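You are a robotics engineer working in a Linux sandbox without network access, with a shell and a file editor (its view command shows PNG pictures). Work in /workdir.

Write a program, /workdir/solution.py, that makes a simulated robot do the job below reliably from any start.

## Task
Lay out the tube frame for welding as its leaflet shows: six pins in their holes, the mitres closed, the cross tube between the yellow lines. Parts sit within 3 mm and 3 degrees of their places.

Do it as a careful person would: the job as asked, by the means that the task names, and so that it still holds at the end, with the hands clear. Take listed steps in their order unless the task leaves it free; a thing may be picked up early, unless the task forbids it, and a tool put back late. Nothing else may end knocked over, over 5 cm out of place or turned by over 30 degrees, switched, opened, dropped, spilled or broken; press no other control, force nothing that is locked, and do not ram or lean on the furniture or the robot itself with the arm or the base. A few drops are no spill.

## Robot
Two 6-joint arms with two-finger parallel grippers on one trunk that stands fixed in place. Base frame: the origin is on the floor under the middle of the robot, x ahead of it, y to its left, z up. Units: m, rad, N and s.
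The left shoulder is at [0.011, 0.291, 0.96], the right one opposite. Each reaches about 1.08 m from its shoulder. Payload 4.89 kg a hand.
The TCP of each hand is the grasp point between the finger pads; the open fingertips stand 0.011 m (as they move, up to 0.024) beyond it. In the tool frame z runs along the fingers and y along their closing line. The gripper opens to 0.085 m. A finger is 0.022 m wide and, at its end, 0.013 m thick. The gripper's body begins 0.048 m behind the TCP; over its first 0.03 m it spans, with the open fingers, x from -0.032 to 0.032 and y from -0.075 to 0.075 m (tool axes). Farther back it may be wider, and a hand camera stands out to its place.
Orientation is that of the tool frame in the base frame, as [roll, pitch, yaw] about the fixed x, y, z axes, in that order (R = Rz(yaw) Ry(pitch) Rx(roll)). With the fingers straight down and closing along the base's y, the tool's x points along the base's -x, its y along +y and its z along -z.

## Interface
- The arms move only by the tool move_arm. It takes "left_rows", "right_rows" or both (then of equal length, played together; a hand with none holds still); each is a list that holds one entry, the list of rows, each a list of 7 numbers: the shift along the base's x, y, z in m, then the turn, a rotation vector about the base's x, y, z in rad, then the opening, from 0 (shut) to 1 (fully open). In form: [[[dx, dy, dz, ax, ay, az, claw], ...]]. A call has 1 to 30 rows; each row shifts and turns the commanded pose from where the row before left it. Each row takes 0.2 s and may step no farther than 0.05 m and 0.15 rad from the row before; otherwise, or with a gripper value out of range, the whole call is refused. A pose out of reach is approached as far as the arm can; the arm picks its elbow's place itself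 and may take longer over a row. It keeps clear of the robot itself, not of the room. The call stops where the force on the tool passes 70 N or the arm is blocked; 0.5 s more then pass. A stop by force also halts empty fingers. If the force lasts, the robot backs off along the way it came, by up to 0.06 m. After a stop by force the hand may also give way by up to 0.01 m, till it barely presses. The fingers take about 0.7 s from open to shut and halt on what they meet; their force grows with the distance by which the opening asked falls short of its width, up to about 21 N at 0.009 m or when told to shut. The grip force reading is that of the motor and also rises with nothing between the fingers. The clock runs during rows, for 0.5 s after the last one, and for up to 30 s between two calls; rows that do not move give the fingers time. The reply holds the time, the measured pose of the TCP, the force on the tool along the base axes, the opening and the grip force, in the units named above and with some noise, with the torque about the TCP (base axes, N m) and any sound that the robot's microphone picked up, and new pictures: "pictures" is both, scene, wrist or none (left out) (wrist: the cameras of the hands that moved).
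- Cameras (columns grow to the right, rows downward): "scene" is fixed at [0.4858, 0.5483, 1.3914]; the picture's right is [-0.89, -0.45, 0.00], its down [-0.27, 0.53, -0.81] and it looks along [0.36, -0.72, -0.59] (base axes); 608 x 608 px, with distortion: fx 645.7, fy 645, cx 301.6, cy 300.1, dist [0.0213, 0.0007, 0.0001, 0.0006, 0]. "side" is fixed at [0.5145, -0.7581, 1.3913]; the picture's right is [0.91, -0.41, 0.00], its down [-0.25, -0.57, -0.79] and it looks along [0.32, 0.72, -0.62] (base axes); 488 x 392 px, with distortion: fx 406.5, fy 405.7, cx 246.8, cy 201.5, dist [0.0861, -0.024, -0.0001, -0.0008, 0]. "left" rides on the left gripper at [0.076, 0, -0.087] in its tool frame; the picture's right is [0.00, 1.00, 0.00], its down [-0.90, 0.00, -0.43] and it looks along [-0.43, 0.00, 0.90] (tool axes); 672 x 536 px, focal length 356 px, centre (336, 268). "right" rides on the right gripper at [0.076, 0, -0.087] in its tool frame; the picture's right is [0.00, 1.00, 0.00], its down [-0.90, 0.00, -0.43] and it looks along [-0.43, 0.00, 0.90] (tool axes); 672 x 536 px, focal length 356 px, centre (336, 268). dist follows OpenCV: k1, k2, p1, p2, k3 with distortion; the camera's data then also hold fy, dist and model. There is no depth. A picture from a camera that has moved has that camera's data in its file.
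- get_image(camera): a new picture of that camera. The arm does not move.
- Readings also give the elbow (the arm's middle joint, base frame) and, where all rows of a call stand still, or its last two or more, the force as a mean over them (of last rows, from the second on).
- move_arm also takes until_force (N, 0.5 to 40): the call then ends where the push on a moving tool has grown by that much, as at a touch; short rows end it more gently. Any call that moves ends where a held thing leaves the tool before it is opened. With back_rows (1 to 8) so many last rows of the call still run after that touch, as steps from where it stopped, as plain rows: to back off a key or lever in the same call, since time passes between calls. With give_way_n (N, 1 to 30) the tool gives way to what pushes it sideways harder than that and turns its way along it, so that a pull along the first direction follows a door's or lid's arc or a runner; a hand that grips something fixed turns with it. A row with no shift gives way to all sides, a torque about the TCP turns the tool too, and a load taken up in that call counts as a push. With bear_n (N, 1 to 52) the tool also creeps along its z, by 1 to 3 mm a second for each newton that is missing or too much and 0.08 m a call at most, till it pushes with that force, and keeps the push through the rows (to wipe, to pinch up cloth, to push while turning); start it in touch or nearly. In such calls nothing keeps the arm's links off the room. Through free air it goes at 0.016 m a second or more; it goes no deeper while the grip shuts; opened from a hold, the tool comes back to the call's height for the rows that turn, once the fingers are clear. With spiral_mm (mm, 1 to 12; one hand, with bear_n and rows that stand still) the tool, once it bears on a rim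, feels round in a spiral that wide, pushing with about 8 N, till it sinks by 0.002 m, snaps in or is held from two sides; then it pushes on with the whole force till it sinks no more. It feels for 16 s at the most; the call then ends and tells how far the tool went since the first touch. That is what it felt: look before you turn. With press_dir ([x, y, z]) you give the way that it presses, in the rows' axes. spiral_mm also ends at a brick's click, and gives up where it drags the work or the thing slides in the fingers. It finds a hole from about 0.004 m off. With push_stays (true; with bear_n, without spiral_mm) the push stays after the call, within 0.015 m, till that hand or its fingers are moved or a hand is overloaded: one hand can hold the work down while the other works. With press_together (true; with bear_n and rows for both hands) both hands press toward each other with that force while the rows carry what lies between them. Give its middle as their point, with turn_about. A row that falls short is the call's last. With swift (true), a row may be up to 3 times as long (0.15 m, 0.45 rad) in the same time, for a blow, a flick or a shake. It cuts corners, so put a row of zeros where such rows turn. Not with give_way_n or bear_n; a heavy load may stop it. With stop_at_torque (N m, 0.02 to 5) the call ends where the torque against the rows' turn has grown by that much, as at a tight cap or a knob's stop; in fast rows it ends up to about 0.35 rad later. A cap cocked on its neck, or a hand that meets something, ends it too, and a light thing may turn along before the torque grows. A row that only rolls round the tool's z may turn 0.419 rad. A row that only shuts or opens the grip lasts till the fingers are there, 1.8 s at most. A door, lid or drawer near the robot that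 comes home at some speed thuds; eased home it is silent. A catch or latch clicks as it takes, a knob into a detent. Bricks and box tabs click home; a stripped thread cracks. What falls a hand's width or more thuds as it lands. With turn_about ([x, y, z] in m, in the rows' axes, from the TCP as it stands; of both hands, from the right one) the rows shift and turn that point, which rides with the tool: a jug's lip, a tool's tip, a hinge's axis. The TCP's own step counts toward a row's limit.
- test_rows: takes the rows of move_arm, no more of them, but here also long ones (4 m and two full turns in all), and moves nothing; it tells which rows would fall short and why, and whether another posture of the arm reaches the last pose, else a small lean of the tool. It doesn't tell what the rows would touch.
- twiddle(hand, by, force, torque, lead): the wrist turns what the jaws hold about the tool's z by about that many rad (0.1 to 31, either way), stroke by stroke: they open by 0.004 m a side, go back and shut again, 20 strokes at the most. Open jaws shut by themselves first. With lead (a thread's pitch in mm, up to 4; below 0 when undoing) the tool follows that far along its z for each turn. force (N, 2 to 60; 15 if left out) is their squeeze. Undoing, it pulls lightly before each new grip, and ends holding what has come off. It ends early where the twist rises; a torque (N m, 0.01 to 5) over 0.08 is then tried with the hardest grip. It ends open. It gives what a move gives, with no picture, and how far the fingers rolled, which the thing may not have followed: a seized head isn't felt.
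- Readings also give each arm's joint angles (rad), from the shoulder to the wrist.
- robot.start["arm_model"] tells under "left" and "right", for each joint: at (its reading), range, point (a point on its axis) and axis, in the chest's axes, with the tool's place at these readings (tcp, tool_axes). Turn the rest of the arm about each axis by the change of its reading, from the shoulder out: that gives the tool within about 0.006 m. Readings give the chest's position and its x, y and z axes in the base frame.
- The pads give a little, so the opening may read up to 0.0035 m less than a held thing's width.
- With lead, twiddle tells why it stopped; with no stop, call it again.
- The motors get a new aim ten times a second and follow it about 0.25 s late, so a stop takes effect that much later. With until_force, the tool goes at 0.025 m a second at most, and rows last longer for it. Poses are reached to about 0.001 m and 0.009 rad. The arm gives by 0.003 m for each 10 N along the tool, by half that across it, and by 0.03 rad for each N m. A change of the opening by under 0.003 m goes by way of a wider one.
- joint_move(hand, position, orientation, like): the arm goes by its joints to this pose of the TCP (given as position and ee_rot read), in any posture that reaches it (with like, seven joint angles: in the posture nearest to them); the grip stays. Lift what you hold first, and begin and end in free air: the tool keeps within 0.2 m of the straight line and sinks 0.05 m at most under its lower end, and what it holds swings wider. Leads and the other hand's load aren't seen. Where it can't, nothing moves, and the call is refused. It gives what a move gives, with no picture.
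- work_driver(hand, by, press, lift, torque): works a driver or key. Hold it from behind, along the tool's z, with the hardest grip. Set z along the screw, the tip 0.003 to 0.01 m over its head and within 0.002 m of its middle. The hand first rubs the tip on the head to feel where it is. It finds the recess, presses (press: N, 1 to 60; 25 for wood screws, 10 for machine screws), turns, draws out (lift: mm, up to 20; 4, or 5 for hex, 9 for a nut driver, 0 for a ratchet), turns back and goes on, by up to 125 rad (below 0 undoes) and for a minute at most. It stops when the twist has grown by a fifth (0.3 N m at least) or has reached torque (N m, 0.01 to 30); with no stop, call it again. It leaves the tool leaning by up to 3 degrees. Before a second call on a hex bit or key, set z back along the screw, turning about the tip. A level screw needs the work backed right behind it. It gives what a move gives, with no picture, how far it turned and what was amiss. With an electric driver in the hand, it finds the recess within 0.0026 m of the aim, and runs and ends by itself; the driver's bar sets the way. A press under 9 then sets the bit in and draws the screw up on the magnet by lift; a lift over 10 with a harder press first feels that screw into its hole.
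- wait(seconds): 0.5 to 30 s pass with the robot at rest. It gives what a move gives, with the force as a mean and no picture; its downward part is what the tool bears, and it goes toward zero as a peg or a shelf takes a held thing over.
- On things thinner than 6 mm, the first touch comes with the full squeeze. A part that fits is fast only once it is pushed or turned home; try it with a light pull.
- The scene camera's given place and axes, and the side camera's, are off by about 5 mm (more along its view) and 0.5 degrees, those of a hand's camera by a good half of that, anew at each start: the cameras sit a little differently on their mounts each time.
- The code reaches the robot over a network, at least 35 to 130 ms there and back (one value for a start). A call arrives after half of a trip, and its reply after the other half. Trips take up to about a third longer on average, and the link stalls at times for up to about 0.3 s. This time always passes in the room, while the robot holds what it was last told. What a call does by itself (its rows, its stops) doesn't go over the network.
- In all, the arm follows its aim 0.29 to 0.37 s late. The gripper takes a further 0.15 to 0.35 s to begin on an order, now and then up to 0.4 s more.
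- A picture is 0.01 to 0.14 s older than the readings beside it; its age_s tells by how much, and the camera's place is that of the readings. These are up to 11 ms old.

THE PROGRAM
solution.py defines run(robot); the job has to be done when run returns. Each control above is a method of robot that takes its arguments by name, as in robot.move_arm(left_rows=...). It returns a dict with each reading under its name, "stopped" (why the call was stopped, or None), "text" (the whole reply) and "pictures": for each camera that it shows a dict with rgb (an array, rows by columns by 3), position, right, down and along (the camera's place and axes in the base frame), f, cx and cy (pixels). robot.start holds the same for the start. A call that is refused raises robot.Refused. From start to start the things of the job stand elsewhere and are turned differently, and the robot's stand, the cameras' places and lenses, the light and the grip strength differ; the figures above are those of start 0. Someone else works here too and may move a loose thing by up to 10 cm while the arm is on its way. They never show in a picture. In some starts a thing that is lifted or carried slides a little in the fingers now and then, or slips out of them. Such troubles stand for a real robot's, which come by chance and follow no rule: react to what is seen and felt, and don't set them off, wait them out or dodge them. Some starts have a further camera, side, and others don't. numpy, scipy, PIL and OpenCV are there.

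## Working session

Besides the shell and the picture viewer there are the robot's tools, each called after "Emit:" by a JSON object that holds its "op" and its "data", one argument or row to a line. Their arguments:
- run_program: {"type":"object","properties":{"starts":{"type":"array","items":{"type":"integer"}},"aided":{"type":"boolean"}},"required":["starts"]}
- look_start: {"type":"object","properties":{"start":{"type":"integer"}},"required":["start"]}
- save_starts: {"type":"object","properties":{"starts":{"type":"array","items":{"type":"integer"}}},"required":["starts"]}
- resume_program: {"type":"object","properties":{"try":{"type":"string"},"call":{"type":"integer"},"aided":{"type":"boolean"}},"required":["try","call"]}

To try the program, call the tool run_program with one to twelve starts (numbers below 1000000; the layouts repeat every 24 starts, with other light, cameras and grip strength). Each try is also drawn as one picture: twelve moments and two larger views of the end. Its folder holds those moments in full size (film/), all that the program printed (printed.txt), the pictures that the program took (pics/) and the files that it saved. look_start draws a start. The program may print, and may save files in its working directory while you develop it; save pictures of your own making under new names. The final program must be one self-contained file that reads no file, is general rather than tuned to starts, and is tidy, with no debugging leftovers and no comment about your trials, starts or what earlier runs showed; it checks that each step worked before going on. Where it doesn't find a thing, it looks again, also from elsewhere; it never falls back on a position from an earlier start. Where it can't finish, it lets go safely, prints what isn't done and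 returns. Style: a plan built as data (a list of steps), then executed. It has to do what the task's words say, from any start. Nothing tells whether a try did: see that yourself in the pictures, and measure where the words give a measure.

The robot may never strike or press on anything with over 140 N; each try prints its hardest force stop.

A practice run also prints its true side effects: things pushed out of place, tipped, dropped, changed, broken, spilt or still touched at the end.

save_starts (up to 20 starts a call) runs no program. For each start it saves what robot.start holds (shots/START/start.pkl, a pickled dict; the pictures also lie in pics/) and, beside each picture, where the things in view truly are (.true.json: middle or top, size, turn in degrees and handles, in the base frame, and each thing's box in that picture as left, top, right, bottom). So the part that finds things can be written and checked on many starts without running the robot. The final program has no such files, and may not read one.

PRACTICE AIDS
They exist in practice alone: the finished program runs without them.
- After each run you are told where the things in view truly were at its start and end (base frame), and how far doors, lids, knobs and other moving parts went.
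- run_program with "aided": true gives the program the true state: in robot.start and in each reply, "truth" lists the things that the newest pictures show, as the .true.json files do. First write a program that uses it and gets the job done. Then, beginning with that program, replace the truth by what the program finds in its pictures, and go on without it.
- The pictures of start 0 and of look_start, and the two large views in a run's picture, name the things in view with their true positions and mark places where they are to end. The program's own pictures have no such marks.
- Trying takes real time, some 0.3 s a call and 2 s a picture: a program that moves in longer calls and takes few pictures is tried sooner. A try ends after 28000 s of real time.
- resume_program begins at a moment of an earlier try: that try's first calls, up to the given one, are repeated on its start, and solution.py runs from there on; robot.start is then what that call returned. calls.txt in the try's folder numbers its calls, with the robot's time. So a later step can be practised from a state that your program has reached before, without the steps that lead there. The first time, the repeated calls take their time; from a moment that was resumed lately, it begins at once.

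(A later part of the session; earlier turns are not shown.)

```bash
cd /workdir; cat src/3_arm.py; sed -n 1,250p src/4_job.py
```

```text
# ---------------------------------------------------------------- the arm

class Hand:
    """The right hand: what it can reach, and its newest reading.

    `load` is the part that it holds, in its own frame, and `grip` that part's width between the jaws."""

    def __init__(self, robot):
        self.robot = robot
        model = robot.start["arm_model"]["right"]
        pivots, axes = np.array(model["point"]), np.array(model["axis"])
        flat = pivots - np.outer(pivots @ axes[1], axes[1])
        self.shoulder = pivots[0] + robot.start["chest position"]
        self.upper_arm, self.forearm = np.linalg.norm(flat[3:5] - flat[[1, 3]], axis=1)
        self.wrist_offset = (pivots[6] - pivots[0]) @ axes[1]
        self.wrist_link = (pivots[4] - pivots[6]) @ axes[5]
        self.hand_length = (model["tcp"] - pivots[4]) @ axes[6]
        self.roll_limit = model["range"][6][1]
        self.claw, self.load, self.grip = 1.0, None, 0.0
        self.floor = 0.85
        self.note(robot.start)

    def note(self, reading):
        self.reading, self.opening = reading, reading["right_opening"]
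        self.lift = reading.get("right_mean force", reading["right_wrist_force"])[2]
        self.torque = np.array(reading["right_ft_torque"])
        self.tool = pose(reading["right_position"], Rotation.from_euler("xyz", reading["right_ee_rot"]).as_matrix())

    @property
    def held(self):
        """The load, in the base frame."""
        return self.load.at(self.tool @ self.load.frame)

    def hold(self, part):
        self.load = part.at(inverse(self.tool) @ part.frame)

    # ---- reach

    def joints(self, frame):
        """For a pose: the shoulder's turn, the elbow's bend, the wrist's roll and points along the wrist's links."""
        wrist = frame[:3, 3] - self.hand_length * frame[:3, 2] - self.shoulder
        turn = heading(wrist) - np.arcsin(self.wrist_offset / max(np.hypot(*wrist[:2]), 0.2))
        side = np.array([-np.sin(turn), np.cos(turn), 0])
        link = unit(np.cross(frame[:3, 2], side))
        inner = wrist - self.wrist_offset * side - self.wrist_link * link
        bend = (inner @ inner - self.upper_arm ** 2 - self.forearm ** 2) / (2 * self.upper_arm * self.forearm)
        roll = np.arctan2(link @ frame[:3, 1], -link @ frame[:3, 0])
        links = np.vstack([wrist, inner + np.outer((-0.02, 0.03, 0.08, self.wrist_offset), side)])
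        return turn, np.arccos(min(bend, 1)), roll, self.shoulder + links

    def reaches(self, frame):
        _, elbow, roll, links = self.joints(frame)
        square = abs(frame[:3, 2] @ np.cross(UP, unit(frame[:3, 3] - self.shoulder))) < 0.9
        return elbow > 0.36 and abs(roll) < self.roll_limit - 0.04 and links[:, 2].min() > self.floor - 0.038 and square

    def aloft(self, frame):
        """The pose, raised till the hand and its load are above all that lies on the bench."""
        points = hand_points(JAW_SPAN / 2)
        if self.load:
            points = np.vstack([points, self.load.corners])
        lowest = min(apply(frame, points)[:, 2].min(), frame[2, 3] - 0.05)
        return shifted(frame, UP * max(self.floor - lowest, 0))

    def line_to(self, start, end):
        """Poses along the straight way, with the wrist rolling the way round that it can."""
        (turn0, _, roll0, _), (turn1, _, roll1, _) = self.joints(start), self.joints(end)
        shift, swing = end[:3, 3] - start[:3, 3], swing_between(start[:3, 2], end[:3, 2])
        twist = abs(roll1 - roll0 - turn1 + turn0)
        stride = 0.025 if self.load else 0.04
        count = int(max(np.linalg.norm(shift) / stride, np.hypot(np.linalg.norm(swing), twist) / 0.12)) + 1
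        frames = []
        for share in np.arange(1, count) / count:
            frame = turned(shifted(start, shift * share), swing * share)
            frames.append(frame @ pose(turn=UP * (roll0 + (roll1 - roll0) * share - self.joints(frame)[2])))
        return frames + [end]

    # ---- moves

    def play(self, frames, rest=2, picture=False, **options):
        """Move through the poses, setting out from the measured one. Gives whether a touch ended the move."""
        rows = []
        for start, end in zip([self.tool] + frames, frames):
            step = np.r_[end[:3, 3] - start[:3, 3], turn_between(start, end)]
            count = int(max(np.linalg.norm(step[:3]) / 0.049, np.linalg.norm(step[3:]) / 0.149)) + 1
            rows += [[*(step / count).tolist(), self.claw]] * count
        rows += [[0.0] * 6 + [self.claw]] * rest
        for first in range(0, len(rows), 30):
            wanted = "wrist" if picture and first + 30 >= len(rows) else "none"
            self.note(self.robot.move_arm(right_rows=[rows[first:first + 30]], pictures=wanted, **options))
            stop = self.reading["stopped"] or ""
            if self.load and (self.opening < self.grip - 0.005 or "left the tool" in stop):
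                self.load = None
                raise Failed("the part slipped out of the fingers")
            if "left the tool" in stop:
                return self.play(frames, rest, picture, **options)
            if stop and not options:
                raise Failed(f"the arm {stop}")
            if stop:
                return True
        return False

    def travel(self, end, picture=False):
        """Go up and across through free air, to this pose or to the lowest safe one above it."""
        start, end = self.aloft(self.tool), self.aloft(end)
        rise = [start, start] if start[2, 3] > self.tool[2, 3] + 0.005 else []
        self.play(rise + [self.aloft(frame) for frame in self.line_to(start, end)], picture=picture)
        if np.linalg.norm((end - self.tool)[:3, 3]) > 0.02 or np.linalg.norm(turn_between(self.tool, end)) > 0.1:
            raise Failed("the arm did not get where it was sent")

    def steer(self, end, force, step=0.005):
        """Go straight to a pose in short moves, each aimed anew. Gives whether a touch of this force came first."""
        way = end[:3, 3] - self.tool[:3, 3]
        count = max(round(np.linalg.norm(way) / step), 1)
        return any(self.play([shifted(end, -way * left / count)], until_force=force) for left in range(count)[::-1])

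    def settle(self, end, tolerance):
        """Correct the pose till it is over `end` within the tolerance, which grows with each try."""
        for tries in range(8):
            miss = max(np.abs((end - self.tool)[:2, 3]).max(), 0.1 * abs(turn_between(self.tool, end)[2]))
            if miss < tolerance * (1 + 0.2 * tries):
                return
            self.play([shifted(end, UP * 0.0015), end])

    def set_jaws(self, width, picture=False):
        self.claw = min(width / JAW_SPAN, 1.0)
        self.play([], rest=5, picture=picture)

    def park_other(self):
        """Take the left hand out of the way, to the side."""
        shift = np.array([0.42, 0.45, 1.10]) - self.robot.start["left_position"]
        count = int(np.linalg.norm(shift) / 0.045) + 1
        self.robot.move_arm(left_rows=[[[*(shift / count).tolist(), 0, 0, 0, 1]] * count])


def backed(tool, distance):
    """The pose that far out of a grip: upward, as nearly as the fingers' faces allow."""
    return shifted(tool, distance * unit(UP - tool[2, 1] * tool[:3, 1]))


# ---------------------------------------------------------------- choosing a grip

def pin_holds():
    """By the head: from above for an upright pin, and ever more from the side, with the finger tips just past
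    its axis. A pin that lies hemmed in can be taken by its shank or by its two ends."""
    options = [(cost, pose(turn=attitude(0, lean * DEG)), 2 * PIN_RADIUS) for cost, lean in ((0, 35), (2, 39), (2, 30))]
    for lean, shallow in itertools.product(np.array([45, 55, 65, 75, 90, 105, 120, 135, 150]) * DEG, (0, 0.003)):
        axes = attitude(0, lean)
        past = (0.0105 - FINGER_WIDTH / 2 * abs(np.cos(lean))) / np.sin(lean) - shallow
        depth = min(PIN_HEAD - 0.004 - past * np.cos(lean) - FINGER_WIDTH / 2 * np.sin(lean), 0.016)
        cost = 3 + 2 * abs(lean - 55 * DEG) + 600 * shallow
        options.append((cost, pose(-UP * depth - (FINGER_TIP - past) * axes[:, 2], axes), 2 * PIN_RADIUS))
    for flip, lean in itertools.product((0, np.pi), (0, 20, -20, 35, -35)):
        level = pose(turn=attitude(0, 90 * DEG)) @ pose(turn=UP * flip)
        leaning = pose(turn=(0, lean * DEG, 0)) @ pose(-UP * (FINGER_TIP - 0.006))
        options.append((9 + abs(lean) / 20, pose(-UP * (0.045 + abs(lean) * 1e-4)) @ level @ leaning, 2 * HOLE_RADIUS))
    for quarter, aside, back in itertools.product((90, -90), (0, 0.003, -0.003), (0.013, 0.016)):
        level = pose(-UP * PIN_LENGTH / 2, attitude(0, 90 * DEG)) @ pose(turn=UP * quarter * DEG)
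        options.append((200 * abs(aside) + 600 * back, level @ pose((aside, 0, -back)), PIN_LENGTH))
    return options


def tube_holds(tube):
    """Across the tube with the pads over its middle, best with the camera right above a shorter tube's end."""
    options, best_lean = [], 18 if tube.kind == "long" else 5
    for side, lean, gap, offset in itertools.product((0, np.pi), (-30, -19, -7, 5, 11, 18, 24, 30, 38, 46),
                                                     (0.003, 0.007), (0, 0.022, -0.022, 0.04, -0.04)):
        cost = abs(lean - best_lean) / 8 + 3 * (lean < 0) + 500 * (gap - 0.003) + 200 * abs(offset)
        axes = attitude(0, lean * DEG)
        height = gap - TUBE_SIDE / 2 - FINGER_TIP * axes[2, 2] + FINGER_WIDTH / 2 * abs(axes[0, 2])
        hold = pose((offset - 0.016 * axes[0, 2], 0, height), axes)
        options.append((cost, rolled(tube.roll) @ pose(turn=UP * side) @ hold, TUBE_SIDE))
    return options


def holds(part):
    """Ways to hold a part, the cheapest first: (cost, the tool's pose in the part's frame, the width gripped)."""
    return sorted(pin_holds() if part.kind == "pin" else tube_holds(part), key=lambda option: option[0])


def alike(kind, frame):
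    """The poses in which a part is placed just as at `frame`: (cost, pose)."""
    if kind == "pin":
        turns = [UP * angle * DEG for angle in range(0, 360, 10)]
    else:
        turns = [(0, 0, 0), (0, np.pi, 0)] + [UP * np.pi, (np.pi, 0, 0)] * (kind == "cross")
    return [(0, frame @ pose(turn=turn)) for turn in turns]


def graspable(part):
    """The poses as which a part may be gripped; the closing jaws take out a small turn: (cost, pose)."""
    if part.kind == "pin":
        return alike("pin", part.frame)
    return [(abs(angle) / 4, turned(part.frame, UP * angle * DEG)) for angle in (0, 4, -4, 8, -8)]


def roomiest(tube, others):
    """The pose close to a tube's in which it keeps best clear of the others, seen from above."""
    shifts, options = level_grid((-0.006, -0.006), (0.0061, 0.0061), 0, 0.00025).reshape(-1, 3), []
    for angle in np.arange(-5, 6) * DEG:
        askew = tube.at(turned(tube.frame, UP * angle))
        sides = np.vstack([ring(8) @ part.frame[:3, :3].T for part in (tube, askew)])
        reach = (askew.corners @ sides.T).max(0) + shifts @ sides.T
        costs = 2 * np.linalg.norm(shifts, axis=1) + 0.1 * abs(angle)
        for other in others:
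            costs += np.exp(-((other.corners @ sides.T).min(0) - reach).max(1) / 0.0006)
        options.append((costs.min(), shifted(askew.frame, shifts[costs.argmin()])))
    return min(options, key=lambda option: option[0])[1]


def sits_at(part, goal):
    """Whether a part is in this place, with a good margin."""
    miss = inverse(goal) @ part.frame
    if part.kind == "pin":
        return part.level and np.linalg.norm(miss[:3, 3]) < 0.003
    facing = abs(miss[1, 1]) if part.kind == "cross" else miss[1, 1]
    limits = (0.0023, 0.0013 if part.kind == "long" else 0.0018, 0.002)
    return (np.abs(miss[:3, 3]) < limits).all() and abs(miss[0, 0]) > np.cos(1.3 * DEG) and facing > 0.98


# ---------------------------------------------------------------- what is where

class Bench:
    """The plate, the pin block and the parts, as last seen."""

    def __init__(self, plate):
        self.plate, self.level = plate, plate[2, 3] - PLATE_SIZE[2]
        self.block, self.parts = None, []

    def goal(self, target):
        if target in HOLES:
            return self.plate @ pose(HOLES[target] + UP * PIN_HEAD)
        x, y, turn = SLOTS[target]
        return self.plate @ pose((x, y, TUBE_SIDE / 2), UP * turn * DEG)

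    def does(self, part, step):
        kind, target = step
        return part.kind == kind and sits_at(part, self.goal(target))

    def on_plate(self, part):
        return (np.abs(apply(inverse(self.plate), part.place)[:2]) < PLATE_SIZE[:2] / 2).all()

    def open_steps(self, plan):
        return [step for step in plan if not any(self.does(part, step) for part in self.parts)]

    def spare(self):
        return [part for part in self.parts if not any(self.does(part, step) for step in PLAN)]

    def missing(self):
        """The kinds of which not all are accounted for."""
        wanted, known = [kind for kind, _ in PLAN], [part.kind for part in self.parts]
        return [kind for kind in ("pin", *TUBE_LENGTH) if known.count(kind) < wanted.count(kind)]

    def obstacles(self, but):
        plate = (self.plate @ pose(-UP * PLATE_SIZE[2] / 2), PLATE_SIZE / 2)
        top = (pose(UP * (self.level - 1)), np.array([9, 9, 1]))
        block = [] if self.block is None else [(self.block, BLOCK_SIZE / 2)]
        return [top, plate] + block + [box for part in self.parts if part is not but for box in part.boxes]

    def way_out(self, part):
        """The level direction in which a part soonest has room round it."""
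        walls = [(frame, half) for frame, half in self.obstacles(part) if frame[2, 3] + half[2] > part.bottom + 0.006]
        home = apply(self.plate, (0, 0 if self.on_plate(part) else -0.25, 0))

        def room(way):
            gaps = np.array([clearance(part.spine + step * way, walls) for step in (0.01, 0.02)]).clip(None, 0.04)
            return gaps.mean() + min(gaps.min(), part.width / 2) + 0.002 * way @ unit(home - part.place)

        return max(ring(24), key=room)

    def headroom(self):
        """The height above which nothing is in the way."""
        return max([self.plate[2, 3] + PIN_HEAD] + [part.corners[:, 2].max() for part in self.parts]) + 0.017

    def rests(self, part):
        """Free places in which to put a part down for a while: (cost, pose). A tube that lies on its side
        is laid across the two front pins, so that there is room for a finger under it."""
        if part.kind == "pin":
            spots = itertools.product((-0.025, -0.075, 0.025), (0, -0.05, 0.05), (180, 135, 225, 90, 270))
            options = [(abs(yaw - 180) / 45 + 10 * abs(y) + 10 * abs(x + 0.025),
                        pose((x, y, PIN_RADIUS), attitude(yaw * DEG, 90 * DEG)) @ pose(UP * PIN_HEAD / 2))
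                       for x, y, yaw in spots]
        elif part.roll % 2:
            middle = (HOLES["B1"] + HOLES["E1"]) / 2 + UP * (PIN_HEAD + TUBE_SIDE / 2)
            options = [(abs(tilt) / 5, pose(middle, UP * yaw * DEG) @ pose(turn=(tilt * DEG, 0, 0)))
                       for yaw in (90, -90) for tilt in (15, -15, 22, -22)]
        else:
            spots = itertools.product(np.arange(-0.46, -0.2, 0.02), (0, 180))
            options = [(-3 * y, pose((-0.03, y, TUBE_SIDE / 2 - PLATE_SIZE[2]), UP * yaw * DEG)) for y, yaw in spots]
        options = [(cost, self.plate @ frame) for cost, frame in options]
        rise = UP * (part.place[2] - part.bottom - part.width / 2)
        unturned = [(cost + 20, pose(frame[:3, 3] + rise, part.frame[:3, :3])) for cost, frame in options]
        others = np.vstack([other.spine for other in self.parts if other is not part] + [np.zeros(3)])
        room = 0.014 if part.roll % 2 else 0.039
        return [(cost, same) for cost, frame in options + unturned for _, same in alike(part.kind, frame)
                if np.linalg.norm(part.at(frame).spine[:, None] - others, axis=-1).min() > room]

    # ---- seeing

    def yellows(self, but=None):
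        """The corners of the yellow lines and of the known pins."""
        lines = [apply(self.plate, box_points(line)) for line in YELLOW_LINES]
        return lines + [part.corners for part in self.parts if part.kind == "pin" and part is not but]

    def refit(self, views, part):
        """The part as these views show it, at the height and tilt that it had; None if it is not there."""
        if part.kind == "pin" and not part.level:
            return fit_fallen_pin(views, part, self.yellows(part), flat=True)
        if part.kind == "pin":
            return fit_upright_pin(views, part.frame)
        joined = any(np.linalg.norm(part.place - self.goal(target)[:3, 3]) < 0.005 for target in SLOTS)
        reaches = (4, 2.5, 1.5) if len(views) > 1 else (7, 4, 2.5, 1.5)
        found = fit_tube(views, part, (0, 1, 5), reaches, "none" if joined else "in sight")
        return found if found.score > 0.55 else None

    def rested(self, views, part):
        """The part, set exactly level or upright if it is about so, at a height at which something bears it."""
        if part.level:
            return part
        middle, top = part.boxes[0][0], self.plate[2, 3]
        heights = np.array([self.level, top, top + PIN_HEAD]) + part.width / 2
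        if part.kind != "pin":
            tilt = swing_between((middle @ rolled(part.roll))[:3, 2], UP)
        elif abs(middle[2, 2]) < 0.7:
            tilt = swing_between(middle[:3, 2], middle[:3, 2] * [1, 1, 0])
        else:
            tilt = swing_between(middle[:3, 2], UP * np.sign(middle[2, 2]))
            heights = np.array([self.level, self.level + BLOCK_SIZE[2], top, top + PIN_SHANK]) + PIN_HEAD / 2
        gap = min(heights - middle[2, 3], key=abs)
        if np.linalg.norm(tilt) > 25 * DEG or abs(gap) > 0.006:
            return part
        guess = part.at(shifted(turned(middle, tilt), UP * gap) @ inverse(middle) @ part.frame)
        found = self.refit(views, guess)
        if part.kind == "pin" and guess.level:
            return found or guess
        return found if found and found.score > part.score - 0.04 else part

    def add(self, views, found):
        for part in sorted(found, key=lambda part: -part.score):
            if part.kind in self.missing() and not any(part.overlaps(other) for other in self.parts):
                self.parts.append(self.rested(views, part))

    def follow(self, views, part):
        """The part as these views show it, or None if it is gone. A pin is in its hole till that is seen empty."""
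        views = [view for view in views if view.sees(part.spine).mean() > 0.7 and view.scale(part.place) > 600]
        if len(views) < 2:
            return part
        if part.kind != "pin" or not part.level:
            return self.refit(views, part)
        if still_stands(views, part):
            return part
        hole = shifted(part.frame, -UP * PIN_HEAD)
        hidden = part not in self.spare() and all(open_hole(view, hole, 0.002) is None for view in views)
        return part if hidden else None

    def update(self, views, spot):
        """Check the known parts that these views show, then look in them for the missing ones."""
        self.parts = list(filter(None, [self.follow(views, part) for part in self.parts]))
        if "pin" in self.missing():
            pins = find_upright_pins(views, self.plate[2, 3] + PIN_HEAD)
            self.add(views, [pin for pin in pins if any(sits_at(pin, self.goal(hole)) for hole in HOLES)])
            pins = find_upright_pins(views, self.level + BLOCK_SIZE[2] + PIN_HEAD)
            self.add(views, [pin for pin in pins if not self.on_plate(pin)])
        if "pin" in self.missing():
            self.add(views, find_fallen_pins(views, spot, self.level, self.yellows()))
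        self.place_block()
        for level in (self.level, self.plate[2, 3], None):
            kinds = [kind for kind in self.missing() if kind != "pin"]
            if not kinds:
                break
            if level is None:
                lines = sloping_lines(views, self.level + TUBE_SIDE + np.arange(-0.003, 0.09, 0.003))
            else:
                lines = level_lines(views, level + TUBE_SIDE)
            pieces = strips(views, lines, [tube for tube in self.parts if tube.kind != "pin"])
            self.add(views, find_tubes(views, pieces, kinds, range(6) if level is None else (0, 1, 5)))

    def place_block(self):
        """Work out where the pin block is from the row of pins in it."""
        top = self.level + BLOCK_SIZE[2] + PIN_HEAD
        row = np.array([part.place for part in self.parts if part.kind == "pin" and abs(part.place[2] - top) < 0.006])
        if len(row) == 6:
            along = np.linalg.svd(row - row.mean(0))[2][0]
            self.block = pose(row.mean(0) - UP * (PIN_HEAD + BLOCK_SIZE[2] / 2), UP * heading(along))


# ---------------------------------------------------------------- the job

class Job:
```

```bash
cd /workdir; sed -n 250,600p src/4_job.py
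```

```text
class Job:
    """The steps that look at the bench and change it."""

    def __init__(self, robot):
        self.hand, self.fix, self.bench = Hand(robot), np.zeros(9), None

    # ---- looking

    def view(self):
        return View(self.hand.reading["pictures"]["right"], self.hand.tool, self.hand.opening, self.fix)

    def look(self, point, offset, yaw=340):
        """A picture of a point from this offset, or from as near to there as the arm reaches."""
        homeward = unit((self.hand.shoulder - point) * [1, 1, 0])
        for back, turn in itertools.product(np.arange(0, 0.5, 0.02), (0, -12, -24, -36)):
            eye = point + offset + back * homeward
            frame = pose(eye, attitude((yaw + turn) * DEG, 0))
            frame = turned(frame, swing_between(frame[:3, :3] @ SIGHT, point - eye)) @ pose(-CAMERA[:3, 3])
            if self.hand.reaches(self.hand.aloft(frame)):
                self.hand.travel(frame, picture=True)
                return self.view()
        raise Failed("no view of that place is within reach")

    def locate_plate(self):
        """Find the plate, and calibrate the hand's camera on its holes."""
        self.hand.park_other()
        for lookout in LOOKOUTS:
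            self.hand.travel(pose(lookout, attitude(np.pi, 0)), picture=True)
            views = [self.view()]
            plate = find_plate(views[0])
            if plate is None:
                continue
            self.hand.floor = Bench(plate).headroom()
            views += [self.look(apply(plate, point), offset, yaw) for point, offset, yaw in CALIBRATION_VIEWS]
            plate, fix, agreed = calibrate(views, plate)
            if agreed:
                self.fix, self.bench = fix, Bench(plate)
                return
        raise Failed("the fixture plate was not found")

    def search(self, near=None):
        """Look round, first near the given place, till every part is accounted for."""
        bench = self.bench
        spots = [(apply(bench.plate, (x, y, 0)), height) for x, y, height in SEARCH_SPOTS]
        if near is not None:
            near = apply(bench.plate, apply(inverse(bench.plate), near).clip(*WORK_AREA))
            spots = [(near, 0.28)] + sorted(spots, key=lambda spot: np.linalg.norm(spot[0] - near))
        self.hand.claw = 1.0
        for spot, height in spots:
            aim = spot - np.array([0.16, 0, 0]) * height
            bench.update([self.look(aim, height * standpoint + spot - aim) for standpoint in STANDPOINTS], spot)
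            self.hand.floor = bench.headroom()
            if not bench.missing():
                return

    # ---- planning

    def best_pose(self, part, frames, hold, jaws):
        """Of these (cost, pose) for a part, the cheapest for a hand so placed on it and so wide open: (cost, pose)."""
        hand, options = self.hand, []
        points, boxes = hand_points(jaws), self.bench.obstacles(part)
        roll_now = hand.joints(hand.tool)[2]
        for cost, frame in frames:
            tool = frame @ hold
            if hand.reaches(tool) and apply(tool, points)[:, 2].min() > self.bench.level:
                above = hand.aloft(tool)
                _, elbow, roll, _ = hand.joints(above)
                if hand.reaches(above):
                    options.append((cost + 4 * max(0.7 - elbow, 0) + 0.3 * abs(roll - roll_now), frame))
        best = (np.inf, None)
        for cost, frame in sorted(options, key=lambda option: option[0]):
            if cost < best[0]:
                tool = frame @ hold
                wrist_gap = clearance(hand.joints(tool)[3], boxes).min() - WRIST_RADIUS
                gap = min(wrist_gap, clearance(apply(tool, points), boxes).min())
                if gap > 0.001:
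                    gap = min(gap, clearance(apply(backed(tool, 0.02), points), boxes).min())
                cost += np.inf if gap < 0.001 else 1500 * max(0.0028 - gap, 0) + 200 * max(0.006 - gap, 0)
                best = min(best, (cost, frame), key=lambda option: option[0])
        return best

    def best_end(self, ends):
        """Of these (cost, pose) for the load, the cheapest pose, or None if the hand can take it to none."""
        hand = self.hand
        return self.best_pose(hand.load, ends, inverse(hand.load.frame), hand.grip + JAW_PLAY)[1]

    def best_grip(self, part, ends):
        """The cheapest way to take a part to one of these (cost, pose): (hold, width, tool pose to pick it) or None."""
        best, best_cost = None, np.inf
        for cost, hold, width in holds(part):
            if cost < best_cost:
                pick_cost, frame = self.best_pose(part, graspable(part), hold, width + JAW_PLAY)
                if cost + pick_cost < best_cost:
                    cost += pick_cost + self.best_pose(part, ends, hold, width + JAW_PLAY)[0]
                    if cost < best_cost:
                        best, best_cost = (hold, width, frame @ hold), cost
        return best

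    # ---- handling

    def pick(self, part, ends):
        """Take a part so that it can go to one of these (cost, pose). Gives whether there was a grip for that."""
        hand, bench = self.hand, self.bench
        way = self.best_grip(part, ends)
        if way is None:
            return False
        hold, hand.grip, tool = way
        grip = inverse(part.frame) @ tool
        hand.claw = (hand.grip + JAW_PLAY) / JAW_SPAN
        hand.travel(backed(tool, 0.035), picture=True)
        bench.parts.remove(part)
        for distance in (0.035, 0.008):
            part = bench.refit([self.view()], part)
            if part is None:
                raise Failed("the part is no longer where it was")
            if hand.play([backed(part.frame @ grip, distance)], picture=distance > 0.01, until_force=8):
                raise Failed("the fingers met something on their way down")
        hand.steer(part.frame @ grip, 8)
        if np.linalg.norm((part.frame @ grip - hand.tool)[:3, 3]) > 0.004:
            raise Failed("the fingers met something on their way down")
        hand.set_jaws(0, picture=True)
        if abs(hand.opening - hand.grip) > 0.003:
            hand.set_jaws(hand.opening + JAW_PLAY)
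            raise Failed("the jaws did not close on the part")
        frame = inverse(hand.tool) @ part.frame @ grip @ inverse(hold)
        frame = turned(frame, swing_between(frame[:3, :3] @ hold[:3, 1], (0, 1, 0)))
        hand.load = part.at(shifted(frame, (0, -apply(frame @ hold, (0, 0, 0.012))[1], 0)))
        if part.kind != "pin":
            hand.hold(fit_tube([self.view()], hand.held, (0, 1, 5), (7, 4, 2.5, 1.5)))
        hand.steer(shifted(hand.tool, UP * 0.025), 15, step=0.012)
        return True

    def check_hold(self):
        """See whether the load has slid or turned in the fingers."""
        hand, view, held = self.hand, self.view(), self.hand.held
        if held.kind == "pin":
            if unit(view.eye - held.place) @ held.frame[:3, 2] > np.cos(15 * DEG):
                hand.hold(fit_top(view, held.frame) or held)
            return
        pads = hand.tool @ pose(UP * 0.012)
        starts = [pads @ pose(turn=(0, angle * DEG, 0)) @ inverse(pads) @ held.frame for angle in (0, 12, -12, 24, -24)]
        fits = [fit_tube([view], held.at(start), (0, 1, 2, 4, 5), (12, 7, 4, 2.5, 1.5)) for start in starts]
        best = max(fits, key=lambda fit: fit.score - 0.15 * np.linalg.norm(turn_between(held.frame, fit.frame)))
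        if np.linalg.norm(turn_between(held.frame, best.frame)) < 4.5 * DEG and abs(best.place - held.place)[2] < 0.004:
            best = fit_tube([view], held, (0, 1, 5), (7, 4, 2.5, 1.5))
        hand.hold(best)

    def carry(self, ends):
        """Take the load to above the best of these (cost, pose). Gives that pose."""
        frame = self.best_end(ends)
        if frame is None:
            raise Failed("the hand cannot get the part there")
        self.hand.travel(frame @ inverse(self.hand.load.frame), picture=True)
        return frame

    def release(self):
        """Open the jaws and draw the hand back. Gives the part as it was held."""
        hand, part = self.hand, self.hand.held
        hand.load = None
        hand.set_jaws(hand.grip + JAW_PLAY + 0.012 * abs(hand.tool[2, 1]))
        hand.play([backed(hand.tool, 0.035)])
        hand.travel(hand.tool, picture=True)
        return part

    def seat_pin(self, goal):
        """Push the held pin into its hole, feeling round for it if need be. Gives whether it went in.

        A pin that has slid down in the fingers is home while the hand is still higher than planned."""
        hand = self.hand
        tool = goal @ inverse(hand.load.frame)
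        above, entered = shifted(tool, UP * (PIN_SHANK + 0.006)), tool[2, 3] + PIN_SHANK - 0.005
        if not hand.play([above], until_force=6):
            hand.settle(above, 0.0007)
            hand.play([shifted(tool, -UP * 0.008)], until_force=12)
        if hand.tool[2, 3] > entered:
            hand.play([], rest=3, bear_n=12, spiral_mm=7, press_dir=(-UP).tolist())
        for force in (12, 20):
            if tool[2, 3] + 0.0015 < hand.tool[2, 3] < entered:
                hand.play([shifted(hand.tool, -UP * 0.02)], until_force=force)
        return hand.tool[2, 3] < entered

    def seat_tube(self, goal):
        """Lower the held tube into its slot, moving it away from an end that catches. Gives whether it went in."""
        hand = self.hand
        entry = roomiest(hand.load.at(goal), self.bench.parts)
        tool, height, aside = entry @ inverse(hand.load.frame), PIN_HEAD + 0.010, 0.0
        hand.play([shifted(tool, UP * height)], until_force=4)
        hand.settle(shifted(tool, UP * height), 0.0007)
        lift, torque = hand.lift, hand.torque
        for _ in range(30):
            caught = hand.lift > lift + 1.1
            if hand.tool[2, 3] < tool[2, 3] + (0.008 if caught else 0.002):
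                hand.play([shifted(hand.tool, -UP * 0.014)], until_force=8)
                return True
            if caught:
                aside += 0.0008 * np.sign((hand.torque - torque) @ entry[:3, 1])
            else:
                height -= 0.003
            if abs(aside) > 0.005:
                break
            hand.play([shifted(tool, UP * height + aside * entry[:3, 0])], rest=3)
        return False

    def true_up(self, goal):
        """Slide the held tube, which lies on the plate, to its exact place."""
        hand = self.hand
        hand.play([], picture=True)
        held = hand.held
        lying = turned(held.frame, swing_between(held.frame[:3, 2], goal[:3, 2]))
        lying = held.at(shifted(lying, UP * (goal[2, 3] - lying[2, 3])))
        hand.hold(fit_tube([self.view()], lying, (0, 1, 5), (7, 4, 2.5, 1.5)))
        tool = goal @ inverse(hand.load.frame)
        if np.linalg.norm((tool - hand.tool)[:2, 3]) > 0.005:
            hand.play([shifted(partway(hand.tool, tool, 0.7), UP * 0.001)])
        hand.settle(tool, 0.0004)

    def put(self, goal):
        """Put the load in its place, and see that it is there."""
        hand, kind = self.hand, self.hand.load.kind
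        seat = self.seat_pin if kind == "pin" else self.seat_tube
        for _ in range(3):
            self.carry(alike(kind, goal))
            self.check_hold()
            goal = self.best_end(alike(kind, goal))
            if goal is None:
                raise Failed("the part has turned too far in the fingers")
            hand.travel(goal @ inverse(hand.load.frame))
            if seat(goal):
                break
        else:
            raise Failed("the part does not go in")
        if kind != "pin":
            self.true_up(goal)
        part = self.release().at(goal)
        found = self.bench.refit([self.view()], part)
        self.bench.parts.append(found or part)
        if not found or not sits_at(found, goal):
            raise Failed("the part does not sit where it should")

    def put_aside(self, rests):
        """Put the load down in the best of these (cost, pose), and look where it has come to lie."""
        hand = self.hand
        tool = self.carry(rests) @ inverse(hand.load.frame)
        if not hand.play([shifted(tool, UP * 0.012)], until_force=4):
            hand.steer(shifted(tool, -UP * 0.006), 4)
        self.search(self.release().place)

    def let_go(self):
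        """Put down what is held, if anything, and raise the hand."""
        hand = self.hand
        if hand.load:
            rest = self.best_end(self.bench.rests(hand.held))
            try:
                if rest is not None:
                    hand.travel(rest @ inverse(hand.load.frame))
                hand.play([shifted(hand.tool, UP * (self.bench.level - hand.tool[2, 3]))], until_force=4)
                self.release()
            except Failed as why:
                print(why)
        hand.play([backed(hand.tool, 0.03)])
        hand.travel(hand.tool)

    def drag(self, part):
        """Press on a part with the shut fingers' lowest edge and draw it a little way toward more room."""
        hand, way = self.hand, self.bench.way_out(part)
        top = part.boxes[0][0][:3, 3] + UP * part.width / 2
        tools = []
        for yaw, lean, lead in itertools.product(range(0, 360, 10), (0, 12, -12, 24, 36, 48), (0, 0.003)):
            edge = pose((np.sign(lean) * 0.01, 0, -FINGER_TIP))
            tools.append((abs(lean) / 8 + 500 * lead, pose(top + lead * way, attitude(yaw * DEG, lean * DEG)) @ edge))
        _, tool = self.best_pose(part, tools, pose(), 0.0)
        if tool is None:
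            raise Failed("the fingers cannot get at the part")
        hand.claw = 0.0
        hand.travel(tool)
        hand.play([shifted(tool, UP * 0.015)], until_force=4)
        if hand.steer(shifted(tool, -UP * 0.004), 2, step=0.01):
            steps = np.linspace(0.1, 1, 10) * (0.018 if part.kind == "pin" else 0.03)
            hand.play([shifted(hand.tool, step * way) for step in steps], bear_n=6, press_dir=(-UP).tolist())
        hand.play([shifted(hand.tool, UP * 0.03)])
        self.search(part.place)

    def lay(self, kind, target):
        """Make one move toward a step: put a part in its place, or else move one that is in the way or lies badly."""
        bench, goal = self.bench, self.bench.goal(target)
        spare, awkward = bench.spare(), []
        for part in sorted(spare, key=lambda part: np.linalg.norm(part.place - goal[:3, 3])):
            if part.kind == kind:
                in_the_way = [other for other in spare
                              if other is not part and (other.covers(part) or other.covers(part.at(goal)))]
                if not in_the_way and self.pick(part, alike(kind, goal)):
                    return self.put(goal)
                awkward.append(max(in_the_way or [part], key=lambda other: other.place[2]))
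        if not awkward:
            raise Failed(f"no {kind} part was found")
        rests = bench.rests(awkward[0])
        if self.pick(awkward[0], rests):
            return self.put_aside(rests)
        return self.drag(awkward[0])

    def complete(self, plan):
        """Work at the first open step of the plan till none is left. After a mishap, look round first."""
        mishap = None
        for _ in range(12):
            try:
                if mishap is not None:
                    self.let_go()
                    self.search(mishap)
                steps, mishap = self.bench.open_steps(plan), None
                if not steps:
                    return
                self.lay(*steps[0])
            except Failed as why:
                print(f"Looking again, because {why}.")
                mishap = self.hand.tool[:3, 3]
        raise Failed("a step keeps going wrong")

    def check_all(self):
        """Look the whole layout over, and mend what is out of place."""
        for _ in range(3):
            self.search(self.bench.plate[:3, 3])
            if not self.bench.open_steps(PLAN):
                return
            self.complete(PLAN)


def run(robot):
    job = Job(robot)
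    try:
        job.locate_plate()
        job.search()
        for count in range(len(PLAN)):
            job.complete(PLAN[:count + 1])
        job.check_all()
    except (Failed, robot.Refused) as why:
        print(f"Giving up, because {why}.")
        with contextlib.suppress(Failed, robot.Refused):
            job.let_go()
    left = job.bench.open_steps(PLAN) if job.bench else PLAN
    print("Not done: " + ", ".join(f"{kind} at {target}" for kind, target in left) if left else "The frame is laid out.")
```

```bash
cd /workdir; cat dev/sub.py dev/state.py dev/debug.py dev/t_drop.py; ls dev runs
```

```text
def sub(p,a,b):
    s=open(p).read(); assert s.count(a)==1,(p,a,s.count(a)); open(p,'w').write(s.replace(a,b))
def between(p,a,b,new):
    """replace from the start of a up to (not including) b"""
    s=open(p).read(); assert s.count(a)==1,(p,a,s.count(a)); i=s.index(a); j=s.index(b,i+1) if b else len(s); open(p,'w').write(s[:i]+new+s[j:])
V='/workdir/src/2_vision.py'; J='/workdir/src/4_job.py'; A='/workdir/src/3_arm.py'; H='/workdir/src/1_head.py'
from lib import *
import base64
def state(run,upto):
    st,L=load(run); n=0; S=None
    for e in L:
        n=e.get('n',n)
        if n>upto: break
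        if e.get('loose') is not None: S=e
    return st,S
def jobof(run,upto):
    st,S=state(run,upto)
    class R: start=dict(st)
    j=Job(R); j.fix=S['fix']; j.bench=Bench(S['plate']); j.bench.block=S['block']; j.bench.parts=[Part(p['kind'],p['frame'],p['score']) for p in S['loose']]; j.hand.floor=j.bench.headroom()
    return j
if __name__=='__main__':
    st,S=state(sys.argv[1],int(sys.argv[2]))
    d=dict(start={k:v for k,v in st.items() if k in('arm_model','chest position')},fix=S['fix'].tolist(),plate=S['plate'].tolist(),block=None if S['block'] is None else S['block'].tolist(),parts=[(p['kind'],p['frame'].tolist()) for p in S['loose']])
    import json
    print("import json as _json\n_ST=_json.loads(%r)"%json.dumps(d,default=lambda a:np.asarray(a).tolist()))
    print('''def _lp(self):
    self.fix=np.array(_ST['fix']); self.bench=Bench(np.array(_ST['plate'])); self.bench.block=_ST['block'] and np.array(_ST['block'])
    self.bench.parts=[Part(k,np.array(f)) for k,f in _ST['parts']]; self.hand.floor=self.bench.headroom()
    _note('locate_plate',args=[],out=None,plate=self.bench.plate,fix=self.fix)
    s=self.search
    def first(near=None):
        self.search=s
        if self.bench.missing(): s(self.hand.tool[:3,3])
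    self.search=first
Job.locate_plate=_lp
_run2=run
def run(robot):
    robot.start=dict(robot.start,**_ST['start']); _run2(robot)''')


# ================= development logging (not part of the program) =================
import pickle as _pickle, sys as _sys, traceback as _tb, time as _time, random as _random
_run, _LOG, _JOB = run, [], []
_DROP = {}   #DROP
_dropped = set()
class _Spy:
    def __init__(s, robot): s.r=robot; s.start=robot.start; s.Refused=robot.Refused; s.n=0; s.rnd=_random.Random(str(robot.start['right_position'])+str(_DROP))
    def __getattr__(s, name):
        def call(**k):
            st=[f for f in _tb.extract_stack()[:-1] if f.name not in ('play','run','<module>','call','g','<genexpr>','<listcomp>')]
            names=[f.name for f in st]; fake=False
            J=_JOB[0] if _JOB else None
            if name=='move_arm' and J and J.hand.load and 'carry' in names and 'right_rows' in k:
                rows=k['right_rows'][0]; key=tuple(J.bench.open_steps(PLAN)[:1])
                moving=[i for i,r in enumerate(rows) if abs(r[0])+abs(r[1])>1e-3]
                if len(moving)>3 and key not in _dropped:
                    _dropped.add(key)
                    if s.rnd.random()<_DROP.get(J.hand.load.kind,0):
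                        i=s.rnd.choice(moving); rows=[list(r) for r in rows[:i+4]]
                        for r in rows[i:]: r[6]=J.hand.load.width/JAW_SPAN+0.1
                        k['right_rows']=[rows[:28]+[[0]*6+[rows[-1][6]]]*2]; k['pictures']='wrist'; fake=True
            t0=_time.time(); r=getattr(s.r,name)(**k); s.n+=1
            if fake: r=dict(r,stopped='DEV the held thing left the tool')
            e={a:b for a,b in r.items() if a not in('pictures',) and not a.startswith(('left_','chest'))}
            e['pictures']={c:{a:b for a,b in p.items() if a!='rgb'} for c,p in r.get('pictures',{}).items()}
            e.update(n=s.n,name=name,args=k,where=[f'{f.name}:{f.lineno}' for f in st[-4:]],wall=(t0,_time.time()))
            if J and J.hand.load: e['load']=J.hand.load.frame.copy()
            _LOG.append(e); return r
        return call
def _note(tag,**k): _LOG.append(dict(note=tag,**k))
def _wrap(cls,name):
    f=getattr(cls,name)
    def g(self,*a,**k):
        J=_JOB[0]; t0=_time.time(); before=_plain(J.bench.parts) if name=='update' else None
        try: out=f(self,*a,**k)
        except Exception as ex:
            _note(name,args=[_plain(x) for x in a] if name in('lay',) else [],error=repr(ex)); raise
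        if name=='refit' and len(a[0])>1: return out
        _note(name,args=[_plain(x) for x in a] if name in('lay','update') else [],out=_plain(J.hand.load) if name in('pick','check_hold') else _plain(out),plate=J.bench and J.bench.plate,block=J.bench and J.bench.block,fix=J.fix,before=before,
              loose=_plain(J.bench.parts) if name in('update','lay') else None,took=_time.time()-t0); return out
    setattr(cls,name,g)
def _plain(x):
    if isinstance(x,Part): return dict(vars(x))
    if isinstance(x,View): return 'view'
    if isinstance(x,(list,tuple)): return [_plain(y) for y in x]
    return x
for _c in (Job,Bench):
    for _n in ('locate_plate','update','refit','pick','check_hold','lay','drag'):
        if hasattr(_c,_n): _wrap(_c,_n)
_init=Job.__init__
def _i(self,robot): _init(self,robot); _JOB[:]=[self]
Job.__init__=_i
def run(robot):
    try: _run(_Spy(robot))
    finally:
        st={a:b for a,b in robot.start.items() if a!='pictures'}
        _pickle.dump([st]+_LOG,open('log.pkl','wb'))
from lib import *
from multiprocessing import Pool
def cases(run):
    st,L=load(run); plate,fix=fixof(L); n=0
    for e in L:
        n=e.get('n',n)
        if e.get('note')=='spot': yield run,n,e['out']
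def truthpins(L,n):
    T=[]
    for k in (n,n-1,n-2):
        for t in call(L,k).get('truth',[]):
            if t['name']=='locating pin' and not any(np.linalg.norm(np.array(t['centre'])-u['centre'])<0.01 for u in T): T.append(t)
    return T
def mask(t):
    r,h=(0.014,0.026) if abs(t['tilt']-90)>80 else (0.027,0.014)
    return np.vstack([ring(12)*r+UP*s*h for s in(-1,1)])+t['centre']
mid=lambda p:apply(p.frame,(0,0,-0.026))
def one(a):
    run,n,spot=a; st,L=load(run); plate,fix=fixof(L); vs=[lview(run,call(L,k),fix) for k in (n-2,n-1,n)]
    first=[e for e in L if e.get('note')=='update'][0]; T=truthpins(L,n); out=[]
    for t in T:
        c=np.array(t['centre'])
        if np.linalg.norm((c-spot)[:2])>0.2 or (abs(c[2]-0.77)<0.0015 and t['tilt']<3): continue
        b=Bench(plate); b.block=first['block']; b.place_block=lambda:None
        b.parts=[Part(p['kind'],p['frame']) for p in first['loose'] if p['kind']!='pin']; b.follow=lambda v,p:p
        y=b.yellows; b.yellows=lambda but=None,y=y:y(but)+[mask(u) for u in T if u is not t]
        add=b.add; b.add=lambda v,f,add=add:add(v,[p for p in f if all(np.linalg.norm(mid(p)-u['centre'])>0.02 for u in T if u is not t)])
        b.update(vs,spot); found=[p for p in b.parts if p.kind=='pin']; p=found[0] if found else None
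        if p is None: out.append((run,n,np.round(c*1000).tolist(),t['tilt'],None,None,None)); continue
        out.append((run,n,np.round(c*1000).tolist(),t['tilt'],np.round((mid(p)-c)*1000,1).tolist(),round(np.degrees(np.arccos(np.clip(p.frame[2,2],-1,1)))),float(round(p.score,2))))
    return out
if __name__=='__main__':
    C=[c for r in sorted(glob.glob('/workdir/runs/021_*')) for c in cases(r.split('/')[-1])]
    t0=time.time(); R=sum(Pool(2).map(one,C),[]); good=0; ups=[]
    for r in R:
        if r[2]!='ghost' and r[4] is not None and np.abs(r[4]).max()<2.5 and abs(r[3]-r[5])<8:
            good+=1
            if r[3]>170 or r[3]<10: ups.append((r[3],r[6]))
        else: print(*r)
    print(good,'of',len(R),'standing ok:',ups,round(time.time()-t0))
dev:
a.png
b.png
build.sh
cal.py
cal007.pkl
cal008.pkl
crop.py
debug.py
e.py
exp_drop.py
expbase.py
kin.py
lib.py
log.py
m0.png
m1.png
m2.png
mont.py
moves.py
old
rec.py
show.py
slides.py
state.py
sub.py
t1.py
t10.py
t11.py
t12.py
t13.py
t14.py
t15.py
t16.py
t2.py
t3.py
t4.py
t5.py
t6.py
t7.py
t8.py
t9.py
t_cal.py
t_cal2.py
t_drop.py
t_first.py
t_lie.py
t_lie2.py
t_lie3.py
t_mask.py
t_plain.py
t_room.py
t_stuck.py
t_truth.py
v1.py
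v2.py

runs:
002_start1
004_start0
005_start0
006_start0
007_start1
007_start11
007_start12
007_start13
007_start15
007_start17
007_start2
007_start21
007_start4
007_start6
007_start8
007_start9
008_start0
008_start15
008_start9
009_start0
010_start1
010_start2
010_start3
010_start4
010_start5
010_start6
010_start7
010_start8
011_start3
011_start5
012_start5
013_start3
013_start5
013_start7
014_start10
014_start5
014_start8
014_start9
015_start9
016_start9
017_start10
018_start100
018_start101
018_start102
018_start103
018_start104
018_start105
018_start106
018_start107
018_start108
018_start109
018_start110
018_start111
019_start112
019_start113
019_start114
019_start115
019_start116
019_start117
019_start118
019_start119
019_start120
019_start121
019_start122
019_start123
020_start24
020_start25
020_start26
020_start27
020_start28
020_start29
020_start30
020_start31
021_start32
021_start33
021_start34
021_start35
021_start36
021_start37
```

```bash
cd /workdir/dev; cat t_plain.py; cat lib.py; cat rec.py; cat log.py
```

```text
from lib import *
R={0:[],180:[]}
for r in sorted(glob.glob('/workdir/runs/021_*')):
    run=r.split('/')[-1]; st,L=load(run); plate,fix=fixof(L)
    for e in L:
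        if not e.get('pictures') or 'file' not in e['pictures']['right'] or e['n']<9: continue
        v=lview(run,e,fix)
        for t in e.get('truth',[]):
            if t['name']=='locating pin' and t['tilt'] in (0,1,179,180):
                k=0 if t['tilt']<5 else 180; f=pose(np.array(t['centre'])+UP*(0.026 if k==0 else 0.004)); p=fit_top(v,f)
                if p is None: continue
                pts=apply(p.frame,ring(24)[:,None]*np.arange(0.001,0.0096,0.0005)[:,None]); s=v.sees(pts)
                c=v.colours(pts)[s]
                if len(c)<50: continue
                red=np.percentile(c[:,0],(5,90)); blue=np.percentile(c[:,2],(5,90))
                R[k].append((red[0]/red[1],blue[0]/blue[1],v.scale(p.place),int(run[-2:]),e['n']))
for k in R:
    a=np.array(R[k]); print(k,len(a)); print(a[np.argsort(a[:,0])][:12] if k==0 else a[np.argsort(-a[:,0])][:14])
import glob,pickle,time,sys
for f in sorted(glob.glob('/workdir/src/*.py')): exec(compile(open(f).read(),f,'exec'))
np.set_printoptions(suppress=True,linewidth=170,precision=4)
def rview(r,fix):
    return View(r['pictures']['right'],toolof(r),r['right_opening'],fix)
def draw(view,parts,im=None):
    im=view.rgb[:,:,::-1].astype('u1').copy() if im is None else im
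    for t in parts:
        pts=ring(40)*0.013 if t.kind=='pin' else tube_outline(t.kind,0.004)[0]
        for u in view.pixels(apply(t.frame,pts)): cv2.circle(im,(int(round(u[0])),int(round(u[1]))),0,(0,0,255),-1)
        u=view.pixels(t.place); cv2.putText(im,f'{t.kind} {t.score:.2f}',(int(u[0]),int(u[1])),0,0.4,(255,0,255))
    return im
def mont(ims,cols,out='/workdir/dev/a.png',scale=1):
    ims=list(ims)
    while len(ims)%cols: ims.append(ims[0]*0)
    M=np.vstack([np.hstack(ims[k:k+cols]) for k in range(0,len(ims),cols)])
    cv2.imwrite(out,cv2.resize(M,None,fx=scale,fy=scale,interpolation=cv2.INTER_AREA if scale<=1 else cv2.INTER_CUBIC))
KIND={'long mitred tube':'long','short mitred tube':'short','cross tube':'cross','locating pin':'pin'}
import os
def load(run):
    run=run if run.startswith('runs') else 'runs/'+run
    L=pickle.load(open(f'/workdir/{run}/log.pkl','rb'))
    for cam in ('right','left','scene','side'):
        fs=sorted(glob.glob(f'/workdir/{run}/pics/*_{cam}.png'),key=lambda f:int(os.path.basename(f).split('_')[0]))
        fs=[f for f in fs if not os.path.basename(f).startswith('000')]
        es=[e for e in L[1:] if cam in e.get('pictures',{})]
        for e,f in zip(es[::-1],fs[::-1]): e['pictures'][cam]['file']=f
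    return L[0],L[1:]
def fixof(L):
    n=[e for e in L if e.get('note')=='locate_plate' and 'fix' in e]; return (n[0]['plate'],n[0]['fix']) if n else (None,np.zeros(9))
def rgbof(run,e,cam='right'):
    run=run if run.startswith('runs') else 'runs/'+run
    return cv2.imread(e['pictures'][cam]['file'])[:,:,::-1].copy()
def lview(run,e,fix):
    r=dict(e); r['pictures']={'right':dict(e['pictures']['right'],rgb=rgbof(run,e))}; return rview(r,fix)
def toolof(r): return pose(r['right_position'],Rotation.from_euler('xyz',r['right_ee_rot']).as_matrix())
def call(L,n): return [e for e in L if e.get('n')==n][0]
import subprocess,sys,glob
for pat in sys.argv[1:]:
  for r in sorted(glob.glob('/workdir/runs/'+pat)):
    r=r.split('/')[-1]
    out=subprocess.run(['python3','log.py',r,'14','999','notes'],capture_output=True,text=True).stdout.splitlines()
    out=[o[:250].replace('STOP stopped in row','').replace('(right hand): the held thing left the tool; the comma PIC','SLIP') for o in out if not(o.rstrip().endswith('-> None') and '# lay' in o) and not o.rstrip().endswith('gone:  new:') and 'slipped out' not in o and 'pin1.00 pin1.00' not in o]
    if out: print('==',r); print('\n'.join(out))
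from lib import *
# log.py RUN [from to] [notes]
st,L=load(sys.argv[1]); a,b=(int(sys.argv[2]),int(sys.argv[3])) if len(sys.argv)>3 else (0,9999); notes=sys.argv[-1]=='notes'
n=0
def f(x,k=1000,d=1): return '['+' '.join(f'{v*k:.{d}f}' for v in x)+']'
def P(x):
    if isinstance(x,dict) and 'frame' in x: return f"{x['kind']}{f(x['frame'][:3,3])}h{np.degrees(heading(x['frame'][:,2 if x['kind']=='pin' else 0])):.1f}/t{np.degrees(np.arccos(np.clip(x['frame'][2,2],-1,1))):.1f}({x['score']:.2f})"
    if isinstance(x,np.ndarray) and x.shape==(4,4): return f(x[:3,3])+f'h{np.degrees(heading(x[:,0])):.2f}'
    if isinstance(x,list): return ' '.join(P(y) for y in x)
    return str(x)
for e in L:
    n=e.get('n',n)
    if not a<=n<=b: continue
    if 'note' in e:
        if notes and e['note'] in('refit','pick','check_hold') : continue
        if e['note']=='update' and 'error' not in e:
            near=lambda p,Q:any(p['kind']==q['kind'] and np.linalg.norm(p['frame'][:3,3]-q['frame'][:3,3])<0.0015 for q in Q)
            print(n,f"  # update {e['took']:.0f}s n={len(e['loose'])} gone:",P([p for p in e['before'] if not near(p,e['loose'])]),'new:',P([p for p in e['loose'] if not near(p,e['before'])]) if e['before'] else ' '.join(f"{p['kind']}{p['score']:.2f}" for p in e['loose'])); continue
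        print(n,'  #',e['note'],P(e['args']),'->',e.get('error') or P(e['out']), P(e['plate']) if e['note']=='locate_plate' and 'plate' in e else ''); continue
    if 'right_position' not in e: print(n,e['name']); continue
    if notes and 'left the tool' not in (e['stopped'] or ''): continue
    T=toolof(e); s=f"{n} {e['t']:.0f}s {'/'.join(w.split(':')[0] for w in e['where'][-2:])} {f(T[:3,3])} y{np.degrees(heading(np.cross(UP,T[:3,1])))+180:.0f} l{np.degrees(np.arcsin(T[2,0])):.0f} F{f(e.get('right_mean force',e['right_wrist_force']),1)} o{e['right_opening']*1000:.1f}"
    if e['stopped']: s+=' STOP '+('touch' if 'as much as' in e['stopped'] else e['stopped'][:70])
    if e['pictures']:
        s+=' PIC'
        for t in e.get('truth',[]):
            if t['name'] in KIND and np.linalg.norm(np.array(t['centre'])-T[:3,3])<0.04: s+=f" <{KIND[t['name']]} {f(np.array(t['centre'])-T[:3,3],1000,0)} y{t['yaw']:.0f} t{t['tilt']}>"
    print(s)
```

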